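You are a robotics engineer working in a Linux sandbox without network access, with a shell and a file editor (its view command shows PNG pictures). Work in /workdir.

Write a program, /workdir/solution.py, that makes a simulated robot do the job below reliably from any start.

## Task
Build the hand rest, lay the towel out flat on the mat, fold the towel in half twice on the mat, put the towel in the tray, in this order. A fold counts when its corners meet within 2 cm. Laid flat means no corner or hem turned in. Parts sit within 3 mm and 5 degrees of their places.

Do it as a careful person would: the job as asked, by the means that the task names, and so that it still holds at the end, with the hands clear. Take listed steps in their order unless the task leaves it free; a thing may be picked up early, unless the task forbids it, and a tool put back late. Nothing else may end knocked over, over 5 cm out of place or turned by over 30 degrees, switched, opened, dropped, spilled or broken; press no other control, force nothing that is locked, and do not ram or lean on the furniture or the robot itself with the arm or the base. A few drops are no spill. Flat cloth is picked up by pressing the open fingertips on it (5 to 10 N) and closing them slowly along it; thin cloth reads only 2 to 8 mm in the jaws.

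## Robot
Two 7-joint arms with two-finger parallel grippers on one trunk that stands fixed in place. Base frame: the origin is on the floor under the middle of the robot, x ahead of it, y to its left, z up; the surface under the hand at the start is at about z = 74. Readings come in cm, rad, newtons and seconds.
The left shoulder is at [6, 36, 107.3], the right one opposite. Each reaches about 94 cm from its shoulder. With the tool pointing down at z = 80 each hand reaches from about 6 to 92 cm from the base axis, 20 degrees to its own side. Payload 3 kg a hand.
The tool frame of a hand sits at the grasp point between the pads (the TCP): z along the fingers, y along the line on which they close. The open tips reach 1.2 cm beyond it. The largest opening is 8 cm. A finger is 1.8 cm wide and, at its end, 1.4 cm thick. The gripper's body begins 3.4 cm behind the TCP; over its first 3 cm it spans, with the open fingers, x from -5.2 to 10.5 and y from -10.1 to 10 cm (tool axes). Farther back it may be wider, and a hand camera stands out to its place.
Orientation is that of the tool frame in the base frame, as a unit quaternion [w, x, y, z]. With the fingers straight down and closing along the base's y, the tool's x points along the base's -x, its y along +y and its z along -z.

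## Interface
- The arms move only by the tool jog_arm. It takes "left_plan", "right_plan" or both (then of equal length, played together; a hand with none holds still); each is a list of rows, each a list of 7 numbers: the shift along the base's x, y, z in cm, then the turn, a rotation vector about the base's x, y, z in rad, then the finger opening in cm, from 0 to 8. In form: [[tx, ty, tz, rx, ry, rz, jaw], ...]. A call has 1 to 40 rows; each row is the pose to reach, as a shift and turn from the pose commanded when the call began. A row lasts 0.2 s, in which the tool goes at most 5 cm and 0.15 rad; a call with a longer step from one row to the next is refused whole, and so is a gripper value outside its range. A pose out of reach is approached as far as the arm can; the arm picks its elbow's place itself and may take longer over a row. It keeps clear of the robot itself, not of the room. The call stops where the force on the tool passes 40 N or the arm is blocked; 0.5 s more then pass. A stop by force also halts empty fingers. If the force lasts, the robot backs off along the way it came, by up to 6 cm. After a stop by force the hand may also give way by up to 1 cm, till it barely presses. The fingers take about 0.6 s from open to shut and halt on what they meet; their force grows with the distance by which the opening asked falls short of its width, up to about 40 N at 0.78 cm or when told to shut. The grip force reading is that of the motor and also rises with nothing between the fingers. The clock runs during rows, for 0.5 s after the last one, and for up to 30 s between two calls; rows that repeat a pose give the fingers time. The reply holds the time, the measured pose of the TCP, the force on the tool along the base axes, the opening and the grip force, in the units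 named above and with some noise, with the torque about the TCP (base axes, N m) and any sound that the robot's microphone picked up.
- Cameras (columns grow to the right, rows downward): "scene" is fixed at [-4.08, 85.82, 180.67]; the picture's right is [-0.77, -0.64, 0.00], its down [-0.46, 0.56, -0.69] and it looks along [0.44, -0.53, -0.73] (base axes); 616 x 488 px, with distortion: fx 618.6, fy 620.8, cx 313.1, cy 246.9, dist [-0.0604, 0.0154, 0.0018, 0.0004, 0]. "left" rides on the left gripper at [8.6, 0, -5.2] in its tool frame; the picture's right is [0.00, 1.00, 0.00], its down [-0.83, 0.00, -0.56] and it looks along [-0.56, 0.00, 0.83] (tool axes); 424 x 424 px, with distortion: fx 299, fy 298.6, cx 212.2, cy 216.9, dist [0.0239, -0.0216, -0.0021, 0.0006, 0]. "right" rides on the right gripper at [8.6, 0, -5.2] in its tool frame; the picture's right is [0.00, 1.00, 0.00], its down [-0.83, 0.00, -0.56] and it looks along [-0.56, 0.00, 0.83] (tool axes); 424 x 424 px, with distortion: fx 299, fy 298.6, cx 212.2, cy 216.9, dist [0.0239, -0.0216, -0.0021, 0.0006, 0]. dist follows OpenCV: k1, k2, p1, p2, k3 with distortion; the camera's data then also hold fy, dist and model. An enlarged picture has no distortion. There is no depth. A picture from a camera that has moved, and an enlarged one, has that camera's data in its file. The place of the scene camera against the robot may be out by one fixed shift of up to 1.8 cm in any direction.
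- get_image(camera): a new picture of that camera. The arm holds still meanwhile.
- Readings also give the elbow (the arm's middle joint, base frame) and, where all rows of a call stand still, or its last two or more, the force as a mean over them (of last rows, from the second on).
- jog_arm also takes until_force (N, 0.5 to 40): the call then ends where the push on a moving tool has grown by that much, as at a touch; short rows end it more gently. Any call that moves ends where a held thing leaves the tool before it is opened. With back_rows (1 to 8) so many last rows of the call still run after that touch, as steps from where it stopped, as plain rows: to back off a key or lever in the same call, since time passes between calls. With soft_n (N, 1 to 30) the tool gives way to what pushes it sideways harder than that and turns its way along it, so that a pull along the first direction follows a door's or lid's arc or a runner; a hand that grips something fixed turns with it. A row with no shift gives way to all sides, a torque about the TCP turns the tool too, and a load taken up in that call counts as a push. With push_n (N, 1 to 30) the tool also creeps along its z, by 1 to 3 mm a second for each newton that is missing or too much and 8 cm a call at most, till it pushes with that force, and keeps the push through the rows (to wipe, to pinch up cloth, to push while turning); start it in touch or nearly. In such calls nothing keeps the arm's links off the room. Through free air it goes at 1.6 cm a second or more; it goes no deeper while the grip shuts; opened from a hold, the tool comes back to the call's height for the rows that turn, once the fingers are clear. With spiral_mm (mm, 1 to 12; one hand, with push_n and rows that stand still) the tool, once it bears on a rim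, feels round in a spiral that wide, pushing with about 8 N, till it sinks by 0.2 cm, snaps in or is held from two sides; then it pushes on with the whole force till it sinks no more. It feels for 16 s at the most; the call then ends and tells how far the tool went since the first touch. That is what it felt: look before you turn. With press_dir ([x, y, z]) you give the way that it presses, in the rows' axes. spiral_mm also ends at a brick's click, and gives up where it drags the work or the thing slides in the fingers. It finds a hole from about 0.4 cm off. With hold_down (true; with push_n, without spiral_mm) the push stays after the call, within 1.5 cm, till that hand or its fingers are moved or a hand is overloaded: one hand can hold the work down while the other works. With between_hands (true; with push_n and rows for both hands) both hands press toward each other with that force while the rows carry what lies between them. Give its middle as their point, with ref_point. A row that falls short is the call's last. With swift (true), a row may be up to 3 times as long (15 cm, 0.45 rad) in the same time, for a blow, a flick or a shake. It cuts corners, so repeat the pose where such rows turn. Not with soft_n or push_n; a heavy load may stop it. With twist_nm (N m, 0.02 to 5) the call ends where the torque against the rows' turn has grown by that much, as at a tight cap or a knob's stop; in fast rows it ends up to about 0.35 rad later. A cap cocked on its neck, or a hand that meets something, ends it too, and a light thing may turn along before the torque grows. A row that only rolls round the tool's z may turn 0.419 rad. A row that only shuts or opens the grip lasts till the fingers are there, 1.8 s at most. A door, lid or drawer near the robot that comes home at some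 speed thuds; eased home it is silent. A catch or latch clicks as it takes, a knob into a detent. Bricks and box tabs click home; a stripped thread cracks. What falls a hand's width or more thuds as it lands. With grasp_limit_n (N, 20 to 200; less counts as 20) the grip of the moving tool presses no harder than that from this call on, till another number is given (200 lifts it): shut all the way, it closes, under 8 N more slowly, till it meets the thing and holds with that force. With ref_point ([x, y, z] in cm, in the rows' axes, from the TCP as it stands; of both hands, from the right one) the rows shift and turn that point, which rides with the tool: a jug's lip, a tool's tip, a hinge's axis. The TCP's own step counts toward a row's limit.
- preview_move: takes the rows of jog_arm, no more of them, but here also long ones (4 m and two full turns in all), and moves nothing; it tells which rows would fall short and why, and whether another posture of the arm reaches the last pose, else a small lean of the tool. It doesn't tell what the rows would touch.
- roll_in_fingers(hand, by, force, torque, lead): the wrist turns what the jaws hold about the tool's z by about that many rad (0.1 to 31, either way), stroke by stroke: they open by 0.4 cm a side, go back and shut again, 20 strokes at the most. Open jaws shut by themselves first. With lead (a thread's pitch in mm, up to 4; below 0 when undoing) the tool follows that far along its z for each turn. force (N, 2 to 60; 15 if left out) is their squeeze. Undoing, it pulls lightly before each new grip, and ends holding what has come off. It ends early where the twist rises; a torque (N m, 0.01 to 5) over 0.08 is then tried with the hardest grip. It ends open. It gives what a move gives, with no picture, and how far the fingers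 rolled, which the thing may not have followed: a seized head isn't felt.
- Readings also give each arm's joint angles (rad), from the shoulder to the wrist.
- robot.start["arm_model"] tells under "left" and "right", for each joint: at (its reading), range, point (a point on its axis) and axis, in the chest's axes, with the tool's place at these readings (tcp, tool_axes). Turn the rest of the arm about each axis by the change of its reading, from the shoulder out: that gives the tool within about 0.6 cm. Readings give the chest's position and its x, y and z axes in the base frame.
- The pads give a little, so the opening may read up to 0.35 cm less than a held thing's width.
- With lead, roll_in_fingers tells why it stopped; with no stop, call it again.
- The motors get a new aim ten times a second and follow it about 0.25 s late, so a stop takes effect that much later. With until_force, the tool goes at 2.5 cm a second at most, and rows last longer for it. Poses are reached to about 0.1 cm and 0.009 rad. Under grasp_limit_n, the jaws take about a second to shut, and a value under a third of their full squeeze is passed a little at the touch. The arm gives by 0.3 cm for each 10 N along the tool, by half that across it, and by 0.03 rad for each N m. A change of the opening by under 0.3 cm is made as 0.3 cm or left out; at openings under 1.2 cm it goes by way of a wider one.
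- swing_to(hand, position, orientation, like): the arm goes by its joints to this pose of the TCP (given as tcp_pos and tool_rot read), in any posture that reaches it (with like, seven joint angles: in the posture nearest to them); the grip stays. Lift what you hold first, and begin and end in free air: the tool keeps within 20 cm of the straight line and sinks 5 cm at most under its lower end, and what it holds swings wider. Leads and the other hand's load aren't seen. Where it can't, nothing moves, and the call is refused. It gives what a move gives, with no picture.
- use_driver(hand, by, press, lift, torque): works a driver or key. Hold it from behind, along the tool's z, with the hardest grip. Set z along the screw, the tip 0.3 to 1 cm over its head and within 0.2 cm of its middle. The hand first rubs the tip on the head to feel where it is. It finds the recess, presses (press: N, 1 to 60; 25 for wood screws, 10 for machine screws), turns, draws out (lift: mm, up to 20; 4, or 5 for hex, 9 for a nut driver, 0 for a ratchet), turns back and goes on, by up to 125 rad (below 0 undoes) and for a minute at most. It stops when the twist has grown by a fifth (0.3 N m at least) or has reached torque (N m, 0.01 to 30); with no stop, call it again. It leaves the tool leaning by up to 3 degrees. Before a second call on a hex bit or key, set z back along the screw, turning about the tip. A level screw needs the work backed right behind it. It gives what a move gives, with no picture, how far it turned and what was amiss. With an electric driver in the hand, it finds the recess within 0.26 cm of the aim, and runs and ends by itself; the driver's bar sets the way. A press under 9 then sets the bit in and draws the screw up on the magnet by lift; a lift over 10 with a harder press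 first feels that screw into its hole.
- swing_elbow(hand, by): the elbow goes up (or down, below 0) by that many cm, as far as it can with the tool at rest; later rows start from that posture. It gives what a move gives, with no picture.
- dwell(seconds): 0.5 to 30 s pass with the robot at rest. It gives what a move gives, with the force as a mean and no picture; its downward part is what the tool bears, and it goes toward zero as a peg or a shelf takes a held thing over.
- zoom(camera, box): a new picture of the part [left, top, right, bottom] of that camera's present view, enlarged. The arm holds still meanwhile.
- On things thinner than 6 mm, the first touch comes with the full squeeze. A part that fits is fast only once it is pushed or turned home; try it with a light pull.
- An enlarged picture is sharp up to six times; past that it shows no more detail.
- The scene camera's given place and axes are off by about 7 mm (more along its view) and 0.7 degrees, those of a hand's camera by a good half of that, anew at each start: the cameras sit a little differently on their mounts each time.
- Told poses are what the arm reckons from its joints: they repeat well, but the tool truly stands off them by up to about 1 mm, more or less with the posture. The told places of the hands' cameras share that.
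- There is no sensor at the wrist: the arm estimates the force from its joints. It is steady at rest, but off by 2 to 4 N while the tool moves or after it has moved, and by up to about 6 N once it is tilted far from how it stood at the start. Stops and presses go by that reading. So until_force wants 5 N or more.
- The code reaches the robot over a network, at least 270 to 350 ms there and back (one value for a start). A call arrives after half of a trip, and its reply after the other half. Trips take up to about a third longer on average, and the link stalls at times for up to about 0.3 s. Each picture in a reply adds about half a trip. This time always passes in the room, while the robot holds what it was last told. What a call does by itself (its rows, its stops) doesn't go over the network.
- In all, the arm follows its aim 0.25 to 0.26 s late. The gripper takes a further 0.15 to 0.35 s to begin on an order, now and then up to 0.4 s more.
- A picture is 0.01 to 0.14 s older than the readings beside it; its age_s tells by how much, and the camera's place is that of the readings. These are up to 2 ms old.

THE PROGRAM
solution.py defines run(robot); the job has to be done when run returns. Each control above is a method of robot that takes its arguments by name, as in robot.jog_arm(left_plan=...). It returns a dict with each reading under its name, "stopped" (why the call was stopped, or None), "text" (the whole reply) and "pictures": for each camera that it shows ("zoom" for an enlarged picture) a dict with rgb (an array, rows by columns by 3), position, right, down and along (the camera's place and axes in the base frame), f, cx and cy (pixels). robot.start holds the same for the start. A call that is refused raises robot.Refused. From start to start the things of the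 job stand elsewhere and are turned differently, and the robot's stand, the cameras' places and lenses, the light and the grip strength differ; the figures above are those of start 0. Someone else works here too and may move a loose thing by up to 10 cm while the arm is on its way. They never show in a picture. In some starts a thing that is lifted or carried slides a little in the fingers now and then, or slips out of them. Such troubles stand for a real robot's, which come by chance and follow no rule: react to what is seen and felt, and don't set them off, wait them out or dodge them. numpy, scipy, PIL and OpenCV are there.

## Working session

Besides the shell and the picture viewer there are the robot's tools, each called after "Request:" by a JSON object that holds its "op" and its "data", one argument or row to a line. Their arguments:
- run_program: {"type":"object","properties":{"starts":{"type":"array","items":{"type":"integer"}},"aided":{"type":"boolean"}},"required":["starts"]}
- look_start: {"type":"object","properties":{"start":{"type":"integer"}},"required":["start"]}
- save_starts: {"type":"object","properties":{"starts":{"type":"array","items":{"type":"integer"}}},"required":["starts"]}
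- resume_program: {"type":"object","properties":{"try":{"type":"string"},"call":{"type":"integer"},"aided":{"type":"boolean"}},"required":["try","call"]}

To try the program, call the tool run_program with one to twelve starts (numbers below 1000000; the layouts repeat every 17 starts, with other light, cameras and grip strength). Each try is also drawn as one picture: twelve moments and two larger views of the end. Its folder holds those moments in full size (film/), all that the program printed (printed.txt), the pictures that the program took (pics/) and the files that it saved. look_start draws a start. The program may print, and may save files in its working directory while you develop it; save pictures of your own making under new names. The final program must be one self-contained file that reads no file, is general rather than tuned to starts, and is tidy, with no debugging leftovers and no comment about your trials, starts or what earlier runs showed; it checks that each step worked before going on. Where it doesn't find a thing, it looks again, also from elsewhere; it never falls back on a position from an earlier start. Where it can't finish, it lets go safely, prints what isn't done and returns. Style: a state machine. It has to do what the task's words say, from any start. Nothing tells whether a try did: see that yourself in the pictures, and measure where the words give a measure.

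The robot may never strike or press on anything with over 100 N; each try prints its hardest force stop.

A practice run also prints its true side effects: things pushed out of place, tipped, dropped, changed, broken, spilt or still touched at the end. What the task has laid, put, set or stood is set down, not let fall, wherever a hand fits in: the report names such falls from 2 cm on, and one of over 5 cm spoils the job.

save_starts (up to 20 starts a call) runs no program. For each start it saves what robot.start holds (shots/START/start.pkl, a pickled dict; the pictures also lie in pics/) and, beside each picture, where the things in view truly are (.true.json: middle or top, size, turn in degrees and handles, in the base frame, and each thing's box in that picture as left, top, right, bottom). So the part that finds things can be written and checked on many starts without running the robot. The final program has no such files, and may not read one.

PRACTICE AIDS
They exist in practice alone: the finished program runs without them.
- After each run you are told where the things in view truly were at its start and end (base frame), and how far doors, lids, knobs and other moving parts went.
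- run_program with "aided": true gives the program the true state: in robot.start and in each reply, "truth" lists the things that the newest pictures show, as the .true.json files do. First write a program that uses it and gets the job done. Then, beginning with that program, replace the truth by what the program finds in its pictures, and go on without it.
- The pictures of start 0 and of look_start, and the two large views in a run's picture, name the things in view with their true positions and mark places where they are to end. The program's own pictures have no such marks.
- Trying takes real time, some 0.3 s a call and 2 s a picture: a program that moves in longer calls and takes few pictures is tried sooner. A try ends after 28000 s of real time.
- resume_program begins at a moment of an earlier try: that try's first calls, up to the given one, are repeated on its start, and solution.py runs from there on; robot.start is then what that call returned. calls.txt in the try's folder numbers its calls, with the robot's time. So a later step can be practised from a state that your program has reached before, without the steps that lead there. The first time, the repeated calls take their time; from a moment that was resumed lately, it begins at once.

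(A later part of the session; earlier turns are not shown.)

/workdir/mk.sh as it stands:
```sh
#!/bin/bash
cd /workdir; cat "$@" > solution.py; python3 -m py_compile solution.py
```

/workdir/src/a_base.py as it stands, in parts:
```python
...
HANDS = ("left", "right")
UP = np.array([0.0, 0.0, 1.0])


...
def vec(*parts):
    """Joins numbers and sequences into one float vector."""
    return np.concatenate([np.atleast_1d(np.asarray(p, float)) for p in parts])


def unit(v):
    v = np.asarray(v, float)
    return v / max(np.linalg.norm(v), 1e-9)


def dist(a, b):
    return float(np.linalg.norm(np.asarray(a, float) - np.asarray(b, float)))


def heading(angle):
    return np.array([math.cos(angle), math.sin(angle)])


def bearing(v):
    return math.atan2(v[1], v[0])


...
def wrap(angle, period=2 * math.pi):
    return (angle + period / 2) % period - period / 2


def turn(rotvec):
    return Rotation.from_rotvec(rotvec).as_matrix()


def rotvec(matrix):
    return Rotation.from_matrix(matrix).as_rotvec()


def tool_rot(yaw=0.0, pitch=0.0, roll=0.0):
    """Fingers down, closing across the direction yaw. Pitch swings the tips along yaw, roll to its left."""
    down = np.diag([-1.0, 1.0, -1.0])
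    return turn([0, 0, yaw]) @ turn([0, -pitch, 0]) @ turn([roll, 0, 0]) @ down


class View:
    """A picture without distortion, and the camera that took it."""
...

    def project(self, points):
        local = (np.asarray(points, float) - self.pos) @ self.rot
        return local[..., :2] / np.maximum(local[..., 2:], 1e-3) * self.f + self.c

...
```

View /workdir/tmp/a.png

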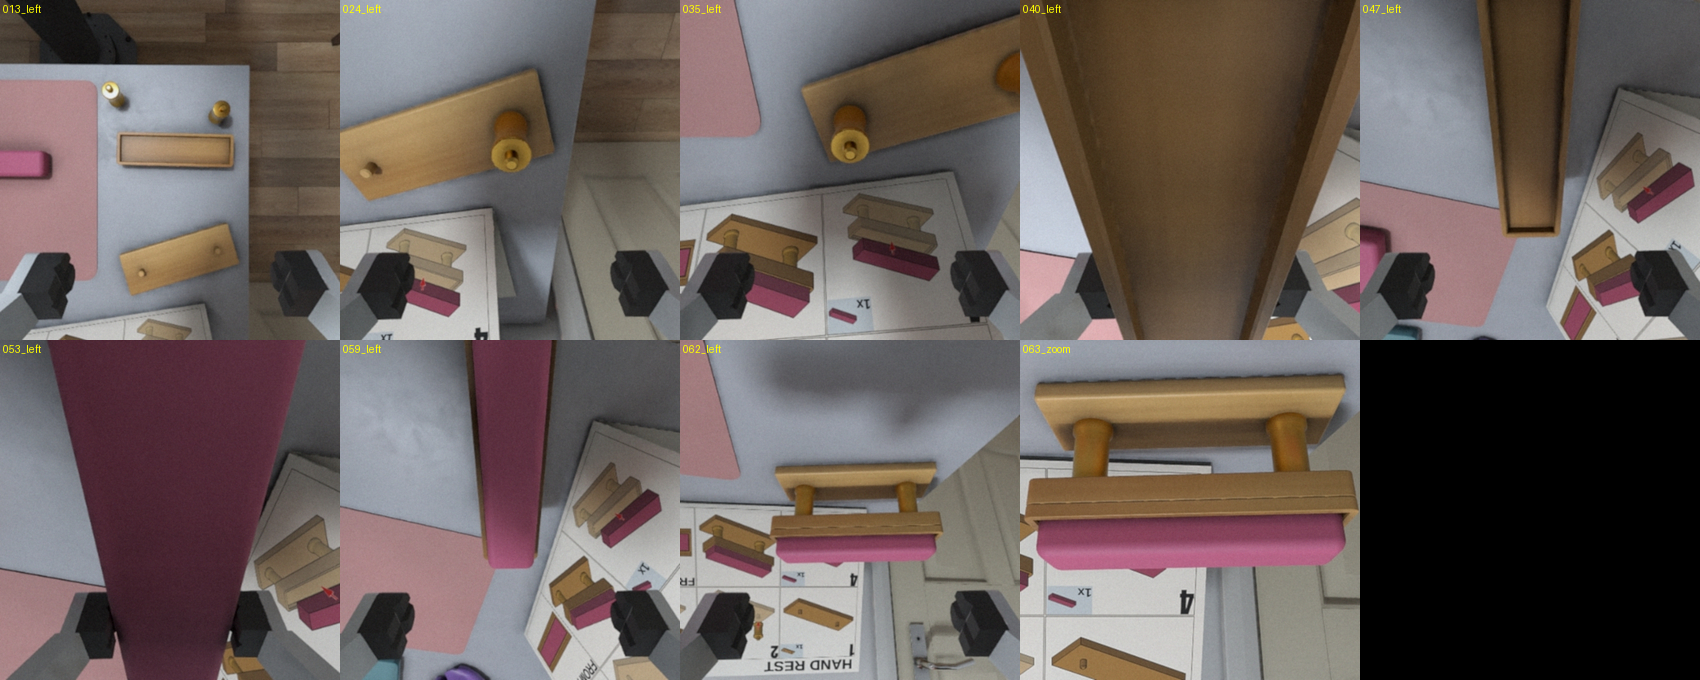

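```bash
cd /workdir
cat > src/b_rig.py <<'EOF'


# ---------------------------------------------------------------- the robot

class Setback(Exception):
    """A step did not go as meant. The state machine looks again and takes it from there."""


def split_rot(hand, rot):
    """A tool orientation as a yaw, within the turn that the hand's wrist allows, and a lean."""
    swing = np.cross(-UP, rot[:, 2])
    lean = unit(swing) * math.atan2(np.linalg.norm(swing), -rot[2, 2])
    upright = turn(-lean) @ rot
    middle = -0.9 * SIDE[hand]
    yaw = middle + wrap(bearing(-upright[:2, 0]) - middle)
    return vec(yaw, turn([0, 0, -yaw]) @ lean)


def join_rot(parts):
    return turn([0, 0, parts[0]]) @ turn(parts[1:]) @ tool_rot()


def camera_pose(eye, yaw=0.0, tilt=0.0):
    """The tool pose that puts the hand's camera at eye, looking down and by tilt towards yaw."""
    rot = tool_rot(yaw, tilt - CAMERA_TILT)
    return np.asarray(eye, float) - rot @ CAMERA_AT, rot


class Rig:
    """Moves the hands to poses in the base frame, and keeps the newest readings."""

    def __init__(self, robot):
        self.robot = robot
        self.read = dict(robot.start)
        self.jaw = {h: 0.0 if self.read[h + "_grip_force"] > 5 else min(self.width(h), 8.0) for h in HANDS}
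        self.mount = {h: np.zeros(6) for h in HANDS}

    def call(self, name, **args):
        try:
            reply = getattr(self.robot, name)(**args)
        except self.robot.Refused as refusal:
            raise Setback(f"{name} was refused: {refusal}") from refusal
        self.read.update(reply)
        return reply

    def pos(self, hand):
        return np.array(self.read[hand + "_tcp_pos"], float)

    def rot(self, hand):
        w, x, y, z = self.read[hand + "_tool_rot"]
        return Rotation.from_quat([x, y, z, w]).as_matrix()

    def yaw(self, hand):
        return split_rot(hand, self.rot(hand))[0]

    def width(self, hand):
        return float(self.read[hand + "_gripper_width"])

    def squeeze(self, hand):
        return float(self.read[hand + "_grip_force"])

    def force(self, hand):
        return np.array(self.read[hand + "_wrist_force"], float)

    def jog(self, plans, **options):
        """Plays rows as they are; returns why the call stopped, or None."""
        rows = {h + "_plan": np.round(np.array(plan, float), 4).tolist() for h, plan in plans.items()}
        stopped = self.call("jog_arm", **rows, **options)["stopped"]
        for hand, plan in plans.items():
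            self.jaw[hand] = float(plan[-1][6])
        return stopped

    def follow(self, ways, step=4.5, **options):
        """Takes each hand through its (position, rotation, opening) stations; None keeps a value."""
        base = {h: (self.pos(h), self.rot(h)) for h in ways}
        now = {h: vec(base[h][0], split_rot(h, base[h][1]), self.jaw[h]) for h in ways}
        track = {h: [] for h in ways}
        for k in range(max(len(way) for way in ways.values())):
            goal = {h: now[h].copy() for h in ways}
            for hand, way in ways.items():
                pos, rot, jaw = (*way[k], None, None)[:3] if k < len(way) else (None, None, None)
                if pos is not None:
                    goal[hand][:3] = pos
                if rot is not None:
                    goal[hand][3:7] = split_rot(hand, rot)
                if jaw is not None:
                    goal[hand][7] = jaw
            count = max(1, *(math.ceil(max(dist(goal[h][:3], now[h][:3]) / step,
                                           dist(goal[h][3:7], now[h][3:7]) / 0.13)) for h in ways))
            for hand in ways:
                track[hand] += list(np.linspace(now[hand], goal[hand], count + 1)[1:])
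            now = goal
        for first in range(0, len(track[next(iter(ways))]), 40):
            plans = {}
            for hand, (pos, rot) in base.items():
                part = track[hand][first:first + 40]
                plans[hand] = [vec(s[:3] - pos, rotvec(join_rot(s[3:7]) @ rot.T), s[7]) for s in part]
                base[hand] = part[-1][:3], join_rot(part[-1][3:7])
            stopped = self.jog(plans, **options)
            if stopped:
                return stopped
        return None

    def travel(self, step=4.5, **ways):
        """Like follow, through free air: a stop is a setback."""
        stopped = self.follow(ways, step)
        if stopped:
            raise Setback(stopped)

    def go(self, hand, pos=None, rot=None, jaw=None, step=4.5):
        self.travel(step, **{hand: [(pos, rot, jaw)]})

    def grip(self, hand, jaw):
        self.jog({hand: [vec(np.zeros(6), jaw)]})

    def lower(self, hand, z, force=6.0):
        """Goes straight down to the height z, or to a touch before it; returns whether it touched."""
        return self.follow({hand: [(vec(self.pos(hand)[:2], z),)]}, 0.4, until_force=force) is not None

    def look(self, hand, around=None):
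        """A picture of the hand's camera; enlarged to the given points, if any."""
        if around is None:
            return self.corrected(hand, self.call("get_image", camera=hand)["pictures"][hand])
        whole = self.robot.start["pictures"][hand]
        size = whole["rgb"].shape[1]
        local = ((np.asarray(around, float) - self.pos(hand)) @ self.rot(hand) - CAMERA_AT) @ CAMERA_AXES
        pixels = local[:, :2] / np.maximum(local[:, 2:], 1.0) * whole["f"] + [whole["cx"], whole["cy"]]
        half = float(np.clip(np.ptp(pixels, axis=0).max() / 2, size / 10, size / 2))
        middle = np.clip((pixels.min(0) + pixels.max(0)) / 2, half, size - half)
        box = [int(round(v)) for v in vec(middle - half, middle + half)]
        return self.corrected(hand, self.call("zoom", camera=hand, box=box)["pictures"]["zoom"])

    def corrected(self, hand, picture):
        view = View(picture)
        view.remount(self.mount[hand])
        return view
EOF
python3 - <<'EOF'
s=open('/workdir/src/a_base.py').read()
s=s.replace('''UP = np.array([0.0, 0.0, 1.0])
''','''SIDE = {"left": 1.0, "right": -1.0}
OTHER = {"left": "right", "right": "left"}
UP = np.array([0.0, 0.0, 1.0])

# The hand, in tool axes; lengths are in cm throughout.
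TIP = 1.2
CAMERA_AT = np.array([8.6, 0.0, -5.2])
CAMERA_TILT = 0.597
CAMERA_AXES = np.array([[0.0, 1.0, 0.0], [-0.827, 0.0, -0.562], [-0.562, 0.0, 0.827]]).T
''')
s=s.replace('''    def project(self''','''    def remount(self, error):
        """Shifts and turns the camera by an error of its mount, given in its own axes."""
        self.pos = self.pos + self.rot @ error[:3]
        self.rot = self.rot @ turn(error[3:])

    def project(self''')
open('/workdir/src/a_base.py','w').write(s)
EOF
cat > exp/d1.py <<'EOF'
import json,time
def run(robot):
    t0=time.time()
    g=Rig(robot); P=math.pi
    T=lambda n:[t for t in robot.start['truth'] if t['name'].endswith(n)]
    m=np.array(T('mat')[0]['top']); json.dump(robot.start['truth'],open('truth.json','w'))
    park={h:(vec(33,SIDE[h]*max(52,SIDE[h]*m[1]+50),110),tool_rot(0),8) for h in HANDS}
    log=[]
    def shot(h,tag,around=None):
        r=g.call('get_image',camera=h); log.append((tag,h,r['truth']))
    for h in ('right','left'):
        s=SIDE[h]
        g.travel(**{h:[(*camera_pose(m+[-2,3*s,44]),8)],OTHER[h]:[park[OTHER[h]]]}); shot(h,'cal')
        for aim,yaw,tilt,d in [((0,0),0.9*s,0.3,42),((-12,10*s),0.6*s,0.6,22),((-12,-8*s),-1.4*s,0.6,22),((0,0),-1.9*s,0.3,42)]:
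            eye=m+vec(aim,0)+vec(-heading(yaw)*math.sin(tilt),math.cos(tilt))*d
            p,R=camera_pose(eye,yaw,tilt); g.go(h,p,R); shot(h,'cal'); 
            e=dist(p,g.pos(h))
            if e>0.3: print('off',h,aim,e)
        if h=='right':
            g.go(h,*camera_pose(m+[6,-28,44])); shot(h,'heap')
    h='left'
    for eye,yaw,tilt in [((-8,24,40),0,0.1),((4,40,40),0,0)]:
        g.go(h,*camera_pose(m+eye,yaw,tilt)); shot(h,'over')
    tr=log[-1][2]
    for t in tr:
        n=t['name'].split()[-1]
        if n in('foot','leg','cradle','cushion'):
            c=np.array(t['centre']); hh=22 if n=='leg' else 27
            g.go(h,*camera_pose(vec(c[:2]-[3,0],74+hh),0,0.15)); shot(h,n)
    json.dump(log,open('log.json','w')); print('real',time.time()-t0,t0)
EOF
./mk.sh src/a_base.py src/b_rig.py exp/d1.py
```

```text
(no output)
```

Request:
{"op": "run_program", "data": {
  "starts": [0,1,2,3,4,5,6,7,8,9,11,12],
  "aided": true
}}

```text
start 0: the program ran to its end; ended at 55 s after 36 calls; force stops 0; side effects: none; picture: runs/018_start0/film.png
truly, at the start (base frame, cm): hand rest foot middle [67.7, 39.2, 75.4], turned 112.0 degrees; hand rest leg middle [37.1, 35.9, 77.1], turned -129.0 degrees; hand rest leg middle [49.1, 50.5, 77.1], turned -24.0 degrees; hand rest cradle middle [46.1, 36.1, 75.3], turned 99.0 degrees; hand rest cushion middle [55.4, 37.7, 75.5], turned -90.0 degrees; towel middle [73.8, -25.1, 76.2], its own corners [[65.0, -31.0, 74.7], [72.4, -21.8, 74.3], [71.6, -10.2, 75.7], [85.7, -30.1, 74.8]], 34% lying open; mat top [53.5, 7.4, 74.2], turned 90.0 degrees; tray top [45.8, -25.0, 74.4], turned -93.0 degrees; tray middle [45.8, -25.0, 75.1], turned -93.0 degrees
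truly, at the end (base frame, cm): hand rest foot middle [67.7, 39.2, 75.4], turned 112.0 degrees; hand rest leg middle [37.1, 35.9, 77.1], turned -129.0 degrees; hand rest leg middle [49.1, 50.5, 77.1], turned -24.0 degrees; hand rest cradle middle [46.1, 36.1, 75.3], turned 99.0 degrees; hand rest cushion middle [55.4, 37.7, 75.5], turned -90.0 degrees; towel middle [73.8, -25.1, 76.2], its own corners [[65.0, -31.0, 74.7], [72.4, -21.8, 74.3], [71.6, -10.2, 75.7], [85.7, -30.1, 74.8]], 34% lying open; mat top [53.5, 7.4, 74.2], turned 90.0 degrees; tray top [45.8, -25.0, 74.4], turned -93.0 degrees; hand rest leaflet middle [90.6, 13.4, 87.3], turned -85.0 degrees
truly, parts that move: light switch rocker turns from -7 (shut) to 7 (open) degrees: 7 at the start, 7 to 7 on the way, 7 at the end
real 32.163453578948975 1798356704.5334709

start 1: the program ran to its end; ended at 61 s after 36 calls; force stops 0; side effects: none; picture: runs/018_start1/film.png
truly, at the start (base frame, cm): hand rest foot middle [64.4, 28.5, 75.4], turned -90.0 degrees; hand rest leg middle [37.5, 34.6, 77.1], turned 75.0 degrees; hand rest leg middle [37.3, 18.7, 77.1], turned -68.0 degrees; hand rest cradle middle [47.0, 28.7, 75.3], turned -93.0 degrees; hand rest cushion middle [55.8, 29.7, 75.5], turned -85.0 degrees; towel middle [77.6, -28.7, 76.1], its own corners [[70.6, -37.5, 76.2], [75.8, -26.9, 74.2], [70.7, -23.8, 74.8], [82.7, -33.2, 77.6]], 27% lying open; mat top [53.5, -2.6, 74.2], turned 90.0 degrees; tray top [46.6, -34.2, 74.4], turned -91.0 degrees; tray middle [46.6, -34.2, 75.1], turned -91.0 degrees; hand rest leaflet middle [85.3, 11.0, 87.3], turned -76.0 degrees
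truly, at the end (base frame, cm): hand rest foot middle [64.4, 28.5, 75.4], turned -90.0 degrees; hand rest leg middle [37.5, 34.6, 77.1], turned 75.0 degrees; hand rest leg middle [37.3, 18.7, 77.1], turned -68.0 degrees; hand rest cradle middle [47.0, 28.7, 75.3], turned -93.0 degrees; hand rest cushion middle [55.8, 29.7, 75.5], turned -85.0 degrees; towel middle [77.6, -28.7, 76.1], its own corners [[70.6, -37.5, 76.2], [75.8, -26.9, 74.2], [70.7, -23.8, 74.8], [82.7, -33.2, 77.6]], 27% lying open; mat top [53.5, -2.6, 74.2], turned 90.0 degrees; tray top [46.6, -34.2, 74.4], turned -91.0 degrees; hand rest leaflet middle [85.3, 11.0, 87.3], turned -76.0 degrees; tray middle [46.6, -34.2, 75.1], turned -91.0 degrees
real 37.1630699634552 1798356682.0522206

start 2: the program ran to its end; ended at 56 s after 36 calls; force stops 0; side effects: none; picture: runs/018_start2/film.png
truly, at the start (base frame, cm): hand rest foot middle [59.9, 25.1, 75.4], turned -85.0 degrees; hand rest leg middle [29.7, 30.1, 77.1], turned -113.0 degrees; hand rest leg middle [32.2, 13.2, 77.1], turned -89.0 degrees; hand rest cradle middle [39.5, 26.4, 75.3], turned 110.0 degrees; hand rest cushion middle [51.1, 25.9, 75.5], turned -90.0 degrees; towel middle [69.6, -41.5, 76.1], its own corners [[63.6, -51.1, 77.2], [67.3, -39.6, 74.3], [63.7, -37.3, 74.5], [76.0, -46.3, 77.4]], 27% lying open; mat top [48.5, -7.6, 74.2], turned 90.0 degrees; tray top [41.7, -38.3, 74.4], turned -96.0 degrees; tray middle [41.7, -38.3, 75.1], turned -96.0 degrees; hand rest leaflet middle [79.3, 1.2, 87.3], turned -86.0 degrees
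truly, at the end (base frame, cm): hand rest foot middle [59.9, 25.1, 75.4], turned -85.0 degrees; hand rest leg middle [29.7, 30.1, 77.1], turned -113.0 degrees; hand rest leg middle [32.2, 13.2, 77.1], turned -89.0 degrees; hand rest cradle middle [39.5, 26.4, 75.3], turned 110.0 degrees; hand rest cushion middle [51.1, 25.9, 75.5], turned -90.0 degrees; towel middle [69.6, -41.5, 76.1], its own corners [[63.6, -51.1, 77.2], [67.3, -39.6, 74.3], [63.7, -37.3, 74.5], [76.0, -46.3, 77.4]], 27% lying open; mat top [48.5, -7.6, 74.2], turned 90.0 degrees; tray top [41.7, -38.3, 74.4], turned -96.0 degrees; hand rest leaflet middle [79.3, 1.2, 87.3], turned -86.0 degrees; tray middle [41.7, -38.3, 75.1], turned -96.0 degrees
real 32.9038188457489 1798356703.9650078

start 3: the program ran to its end; ended at 56 s after 36 calls; force stops 0; side effects: none; picture: runs/018_start3/film.png
truly, at the start (base frame, cm): hand rest foot middle [66.9, 39.7, 75.4], turned 82.0 degrees; hand rest leg middle [38.3, 39.9, 77.1], turned -93.0 degrees; hand rest leg middle [36.8, 35.5, 77.1], turned -175.0 degrees; hand rest cradle middle [45.3, 37.9, 75.3], turned -96.0 degrees; hand rest cushion middle [56.2, 36.3, 75.5], turned -92.0 degrees; towel middle [66.9, -26.7, 76.4], its own corners [[60.0, -35.3, 74.3], [61.4, -26.7, 75.2], [66.8, -13.1, 74.9], [80.4, -32.9, 74.3]], 36% lying open; mat top [53.5, 7.4, 74.2], turned 90.0 degrees; tray top [50.4, -22.8, 74.4], turned -89.0 degrees; tray middle [50.4, -22.8, 75.1], turned -89.0 degrees
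truly, at the end (base frame, cm): hand rest foot middle [66.9, 39.7, 75.4], turned 82.0 degrees; hand rest leg middle [38.3, 39.9, 77.1], turned -93.0 degrees; hand rest leg middle [36.8, 35.5, 77.1], turned -175.0 degrees; hand rest cradle middle [45.3, 37.9, 75.3], turned -96.0 degrees; hand rest cushion middle [56.2, 36.3, 75.5], turned -92.0 degrees; towel middle [66.9, -26.7, 76.4], its own corners [[60.0, -35.3, 74.3], [61.4, -26.7, 75.2], [66.8, -13.1, 74.9], [80.4, -32.9, 74.3]], 36% lying open; mat top [53.5, 7.4, 74.2], turned 90.0 degrees; tray top [50.4, -22.8, 74.4], turned -89.0 degrees; hand rest leaflet middle [91.6, 23.4, 87.3], turned -90.0 degrees
truly, parts that move: light switch rocker turns from -7 (shut) to 7 (open) degrees: 7 at the start, 7 to 7 on the way, 7 at the end
real 35.14728403091431 1798356681.890574

start 4: the program ran to its end; ended at 54 s after 36 calls; force stops 0; side effects: none; picture: runs/018_start4/film.png
truly, at the start (base frame, cm): hand rest foot middle [71.9, 32.4, 75.5], turned 71.0 degrees; hand rest leg middle [38.8, 27.4, 77.1], turned -44.0 degrees; hand rest leg middle [36.8, 38.9, 77.1], turned 43.0 degrees; hand rest cradle middle [46.2, 37.3, 75.3], turned -87.0 degrees; hand rest cushion middle [57.7, 40.3, 75.5], turned -70.0 degrees; towel middle [68.0, -17.7, 76.0], its own corners [[58.9, -26.4, 75.1], [66.2, -15.4, 74.3], [60.0, -7.9, 74.7], [83.4, -20.2, 74.3]], 35% lying open; mat top [53.5, 7.4, 74.2], turned 90.0 degrees; tray top [45.4, -25.1, 74.4], turned -88.0 degrees; tray middle [45.4, -25.1, 75.1], turned -88.0 degrees
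truly, at the end (base frame, cm): hand rest foot middle [71.9, 32.4, 75.5], turned 71.0 degrees; hand rest leg middle [38.8, 27.4, 77.1], turned -44.0 degrees; hand rest leg middle [36.8, 38.9, 77.1], turned 43.0 degrees; hand rest cradle middle [46.2, 37.3, 75.3], turned -87.0 degrees; hand rest cushion middle [57.7, 40.3, 75.5], turned -70.0 degrees; towel middle [68.0, -17.7, 76.0], its own corners [[58.9, -26.4, 75.1], [66.2, -15.4, 74.3], [60.0, -7.9, 74.7], [83.4, -20.2, 74.3]], 35% lying open; mat top [53.5, 7.4, 74.2], turned 90.0 degrees; tray top [45.4, -25.1, 74.4], turned -88.0 degrees; hand rest leaflet middle [91.1, 22.6, 87.3], turned -91.0 degrees
truly, parts that move: light switch rocker turns from -7 (shut) to 7 (open) degrees: 7 at the start, 7 to 7 on the way, 7 at the end
real 34.08750820159912 1798356682.102048

start 5: the program ran to its end; ended at 57 s after 36 calls; force stops 0; side effects: none; picture: runs/018_start5/film.png
truly, at the start (base frame, cm): hand rest foot middle [64.3, 38.1, 75.4], turned 89.0 degrees; hand rest leg middle [40.8, 46.3, 77.1], turned -41.0 degrees; hand rest leg middle [34.9, 48.2, 77.1], turned 3.0 degrees; hand rest cradle middle [44.0, 31.7, 75.4], turned 111.0 degrees; hand rest cushion middle [55.1, 40.6, 75.5], turned -87.0 degrees; towel middle [74.0, -23.3, 75.8], its own corners [[65.6, -32.3, 77.4], [71.8, -21.5, 74.2], [67.5, -9.2, 74.6], [88.3, -25.0, 74.6]], 40% lying open; mat top [53.5, 7.4, 74.2], turned 90.0 degrees; tray top [49.7, -24.4, 74.4], turned -94.0 degrees; tray middle [49.7, -24.4, 75.1], turned -94.0 degrees; hand rest leaflet middle [85.7, 17.6, 87.3], turned -87.0 degrees
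truly, at the end (base frame, cm): hand rest foot middle [64.3, 38.1, 75.4], turned 89.0 degrees; hand rest leg middle [40.8, 46.3, 77.1], turned -41.0 degrees; hand rest leg middle [34.9, 48.2, 77.1], turned 3.0 degrees; hand rest cradle middle [44.0, 31.7, 75.4], turned 111.0 degrees; hand rest cushion middle [55.1, 40.6, 75.5], turned -87.0 degrees; towel middle [74.0, -23.3, 75.8], its own corners [[65.6, -32.3, 77.4], [71.8, -21.5, 74.2], [67.5, -9.2, 74.6], [88.3, -25.0, 74.6]], 40% lying open; mat top [53.5, 7.4, 74.2], turned 90.0 degrees; tray top [49.7, -24.4, 74.4], turned -94.0 degrees; hand rest leaflet middle [85.7, 17.6, 87.3], turned -87.0 degrees
real 33.53339672088623 1798356705.486218

start 6: the program ran to its end; ended at 62 s after 36 calls; force stops 0; side effects: none; picture: runs/018_start6/film.png
truly, at the start (base frame, cm): hand rest foot middle [61.9, 20.2, 75.4], turned -89.0 degrees; hand rest leg middle [37.6, 24.8, 77.1], turned 108.0 degrees; hand rest leg middle [40.6, 30.2, 77.1], turned 66.0 degrees; hand rest cradle middle [38.3, 9.4, 75.4], turned -86.0 degrees; hand rest cushion middle [52.6, 17.2, 75.5], turned 82.0 degrees; towel middle [72.7, -38.1, 76.0], its own corners [[64.7, -46.0, 75.2], [69.9, -35.7, 74.3], [66.3, -35.2, 74.6], [85.2, -36.6, 74.3]], 29% lying open; mat top [48.5, -12.6, 74.2], turned 90.0 degrees; tray top [47.4, -43.9, 74.4], turned -94.0 degrees; tray middle [47.4, -43.9, 75.1], turned -94.0 degrees; hand rest leaflet middle [82.2, 5.9, 87.3], turned -75.0 degrees
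truly, at the end (base frame, cm): hand rest foot middle [61.9, 20.2, 75.4], turned -89.0 degrees; hand rest leg middle [37.6, 24.8, 77.1], turned 108.0 degrees; hand rest leg middle [40.6, 30.2, 77.1], turned 66.0 degrees; hand rest cradle middle [38.3, 9.4, 75.4], turned -86.0 degrees; hand rest cushion middle [52.6, 17.2, 75.5], turned 82.0 degrees; towel middle [72.7, -38.1, 76.0], its own corners [[64.7, -46.0, 75.2], [69.9, -35.7, 74.3], [66.3, -35.2, 74.6], [85.2, -36.6, 74.3]], 29% lying open; mat top [48.5, -12.6, 74.2], turned 90.0 degrees; tray top [47.4, -43.9, 74.4], turned -94.0 degrees; hand rest leaflet middle [82.2, 5.9, 87.3], turned -75.0 degrees; tray middle [47.4, -43.9, 75.1], turned -94.0 degrees
truly, parts that move: light switch rocker turns from -7 (shut) to 7 (open) degrees: 7 at the start, 7 to 7 on the way, 7 at the end
real 35.57417011260986 1798356702.3242772

start 7: the program ran to its end; ended at 62 s after 36 calls; force stops 0; side effects: none; picture: runs/018_start7/film.png
truly, at the start (base frame, cm): hand rest foot middle [65.0, 22.9, 75.4], turned -90.0 degrees; hand rest leg middle [38.2, 21.7, 77.1], turned 93.0 degrees; hand rest leg middle [72.5, 13.0, 77.1], turned 106.0 degrees; hand rest cradle middle [47.2, 25.0, 75.3], turned -104.0 degrees; hand rest cushion middle [56.4, 23.0, 75.5], turned 89.0 degrees; towel middle [71.0, -41.3, 76.0], its own corners [[62.2, -46.8, 74.3], [69.3, -38.7, 74.2], [68.0, -26.6, 74.4], [84.1, -46.4, 74.5]], 37% lying open; mat top [53.5, -7.6, 74.2], turned 90.0 degrees; tray top [45.7, -39.0, 74.4], turned -92.0 degrees; tray middle [45.7, -39.0, 75.1], turned -92.0 degrees; hand rest leaflet middle [89.7, 11.0, 87.3], turned -86.0 degrees
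truly, at the end (base frame, cm): hand rest foot middle [65.0, 22.9, 75.4], turned -90.0 degrees; hand rest leg middle [38.2, 21.7, 77.1], turned 93.0 degrees; hand rest leg middle [72.5, 13.0, 77.1], turned 106.0 degrees; hand rest cradle middle [47.2, 25.0, 75.3], turned -104.0 degrees; hand rest cushion middle [56.4, 23.0, 75.5], turned 89.0 degrees; towel middle [71.0, -41.3, 76.0], its own corners [[62.2, -46.8, 74.3], [69.3, -38.7, 74.2], [68.0, -26.6, 74.4], [84.1, -46.4, 74.5]], 37% lying open; mat top [53.5, -7.6, 74.2], turned 90.0 degrees; tray top [45.7, -39.0, 74.4], turned -92.0 degrees; hand rest leaflet middle [89.7, 11.0, 87.3], turned -86.0 degrees; tray middle [45.7, -39.0, 75.1], turned -92.0 degrees
truly, parts that move: light switch rocker turns from -7 (shut) to 7 (open) degrees: 7 at the start, 7 to 7 on the way, 7 at the end
real 37.50153684616089 1798356681.6522884

start 8: the program ran to its end; ended at 57 s after 36 calls; force stops 0; side effects: none; picture: runs/018_start8/film.png
truly, at the start (base frame, cm): hand rest foot middle [62.8, 21.6, 75.4], turned -95.0 degrees; hand rest leg middle [33.7, 13.6, 77.1], turned 62.0 degrees; hand rest leg middle [32.9, 29.4, 77.1], turned 78.0 degrees; hand rest cradle middle [40.6, 22.9, 75.3], turned -94.0 degrees; hand rest cushion middle [50.4, 21.3, 75.5], turned -99.0 degrees; towel middle [63.9, -34.4, 75.8], its own corners [[55.4, -47.8, 74.3], [61.5, -32.7, 74.2], [56.8, -19.7, 74.5], [77.2, -37.4, 74.3]], 45% lying open; mat top [48.5, -7.6, 74.2], turned 90.0 degrees; tray top [43.0, -40.1, 74.4], turned -92.0 degrees; tray middle [43.0, -40.1, 75.1], turned -92.0 degrees; hand rest leaflet middle [82.1, 5.1, 87.3], turned -96.0 degrees
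truly, at the end (base frame, cm): hand rest foot middle [62.8, 21.6, 75.4], turned -95.0 degrees; hand rest leg middle [33.7, 13.6, 77.1], turned 62.0 degrees; hand rest leg middle [32.9, 29.4, 77.1], turned 78.0 degrees; hand rest cradle middle [40.6, 22.9, 75.3], turned -94.0 degrees; hand rest cushion middle [50.4, 21.3, 75.5], turned -99.0 degrees; towel middle [63.9, -34.4, 75.8], its own corners [[55.4, -47.8, 74.3], [61.5, -32.7, 74.2], [56.8, -19.7, 74.5], [77.2, -37.4, 74.3]], 45% lying open; mat top [48.5, -7.6, 74.2], turned 90.0 degrees; tray top [43.0, -40.1, 74.4], turned -92.0 degrees; hand rest leaflet middle [82.1, 5.1, 87.3], turned -96.0 degrees; tray middle [43.0, -40.1, 75.1], turned -92.0 degrees
real 33.33892273902893 1798356703.104994

start 9: the program ran to its end; ended at 58 s after 36 calls; force stops 0; side effects: none; picture: runs/018_start9/film.png
truly, at the start (base frame, cm): hand rest foot middle [67.3, 24.1, 75.4], turned -95.0 degrees; hand rest leg middle [43.4, 28.9, 77.1], turned -60.0 degrees; hand rest leg middle [34.6, 22.6, 77.1], turned 171.0 degrees; hand rest cradle middle [39.1, 13.0, 75.4], turned 165.0 degrees; hand rest cushion middle [50.5, 27.3, 75.5], turned 85.0 degrees; towel middle [67.0, -33.9, 76.1], its own corners [[57.1, -39.8, 74.8], [66.2, -31.5, 74.2], [61.2, -27.8, 76.2], [79.7, -39.6, 74.8]], 32% lying open; mat top [48.5, -7.6, 74.2], turned 90.0 degrees; tray middle [41.7, -38.0, 75.1], turned -90.0 degrees; hand rest leaflet middle [84.3, 12.9, 87.3], turned -86.0 degrees
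truly, at the end (base frame, cm): hand rest foot middle [67.3, 24.1, 75.4], turned -95.0 degrees; hand rest leg middle [43.4, 28.9, 77.1], turned -60.0 degrees; hand rest leg middle [34.6, 22.6, 77.1], turned 171.0 degrees; hand rest cradle middle [39.1, 13.0, 75.4], turned 165.0 degrees; hand rest cushion middle [50.5, 27.3, 75.5], turned 85.0 degrees; towel middle [67.0, -33.9, 76.1], its own corners [[57.1, -39.8, 74.8], [66.2, -31.5, 74.2], [61.2, -27.8, 76.2], [79.7, -39.6, 74.8]], 32% lying open; mat top [48.5, -7.6, 74.2], turned 90.0 degrees; tray top [41.7, -38.0, 74.4], turned -90.0 degrees; hand rest leaflet middle [84.3, 12.9, 87.3], turned -86.0 degrees; tray middle [41.7, -38.0, 75.1], turned -90.0 degrees
truly, parts that move: light switch rocker turns from -7 (shut) to 7 (open) degrees: 7 at the start, 7 to 7 on the way, 7 at the end
real 34.821552753448486 1798356680.5478451

start 11: the program ran to its end; ended at 56 s after 36 calls; force stops 0; side effects: none; picture: runs/018_start11/film.png
truly, at the start (base frame, cm): hand rest foot middle [67.3, 19.7, 75.5], turned -72.0 degrees; hand rest leg middle [64.0, 37.8, 77.1], turned 37.0 degrees; hand rest leg middle [38.4, 20.8, 77.1], turned 20.0 degrees; hand rest cradle middle [46.2, 27.9, 75.3], turned -89.0 degrees; hand rest cushion middle [53.2, 28.0, 75.5], turned -88.0 degrees; towel middle [70.5, -35.3, 76.2], its own corners [[66.9, -44.3, 74.3], [71.1, -31.7, 74.3], [63.2, -32.6, 75.6], [84.1, -31.7, 74.3]], 30% lying open; mat top [53.5, -2.6, 74.2], turned 90.0 degrees; tray top [46.5, -34.5, 74.4], turned -94.0 degrees; tray middle [46.5, -34.5, 75.1], turned -94.0 degrees
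truly, at the end (base frame, cm): hand rest foot middle [67.3, 19.7, 75.5], turned -72.0 degrees; hand rest leg middle [64.0, 37.8, 77.1], turned 37.0 degrees; hand rest leg middle [38.4, 20.8, 77.1], turned 20.0 degrees; hand rest cradle middle [46.2, 27.9, 75.3], turned -89.0 degrees; hand rest cushion middle [53.2, 28.0, 75.5], turned -88.0 degrees; towel middle [70.5, -35.3, 76.2], its own corners [[66.9, -44.3, 74.3], [71.1, -31.7, 74.3], [63.2, -32.6, 75.6], [84.1, -31.7, 74.3]], 30% lying open; tray top [46.5, -34.5, 74.4], turned -94.0 degrees; hand rest leaflet middle [90.9, 15.0, 87.3], turned -87.0 degrees; tray middle [46.5, -34.5, 75.1], turned -94.0 degrees
truly, parts that move: light switch rocker turns from -7 (shut) to 7 (open) degrees: 7 at the start, 7 to 7 on the way, 7 at the end
real 34.82982563972473 1798356682.2263486

start 12: the program ran to its end; ended at 57 s after 36 calls; force stops 0; side effects: none; picture: runs/018_start12/film.png
truly, at the start (base frame, cm): hand rest foot middle [65.4, 28.1, 75.4], turned -69.0 degrees; hand rest leg middle [36.9, 27.8, 77.1], turned -88.0 degrees; hand rest leg middle [39.8, 37.0, 77.1], turned -105.0 degrees; hand rest cradle middle [45.8, 29.1, 75.3], turned -89.0 degrees; hand rest cushion middle [53.2, 26.1, 75.5], turned 88.0 degrees; towel middle [77.5, -33.3, 76.3], its own corners [[72.1, -42.0, 74.3], [80.5, -30.4, 74.3], [68.8, -24.7, 74.3], [90.0, -36.4, 74.3]], 31% lying open; mat top [53.5, -2.6, 74.2], turned 90.0 degrees; tray top [45.2, -33.8, 74.4], turned -92.0 degrees; tray middle [45.2, -33.8, 75.1], turned -92.0 degrees
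truly, at the end (base frame, cm): hand rest foot middle [65.4, 28.1, 75.4], turned -69.0 degrees; hand rest leg middle [36.9, 27.8, 77.1], turned -88.0 degrees; hand rest leg middle [39.8, 37.0, 77.1], turned -105.0 degrees; hand rest cradle middle [45.8, 29.1, 75.3], turned -89.0 degrees; hand rest cushion middle [53.2, 26.1, 75.5], turned 88.0 degrees; towel middle [77.5, -33.3, 76.3], its own corners [[72.1, -42.0, 74.3], [80.5, -30.4, 74.3], [68.8, -24.7, 74.3], [90.0, -36.4, 74.3]], 31% lying open; mat top [53.5, -2.6, 74.2], turned 90.0 degrees; tray top [45.2, -33.8, 74.4], turned -92.0 degrees; hand rest leaflet middle [91.1, 5.4, 87.3], turned -93.0 degrees; tray middle [45.2, -33.8, 75.1], turned -92.0 degrees
real 33.832765340805054 1798356701.6375306
```

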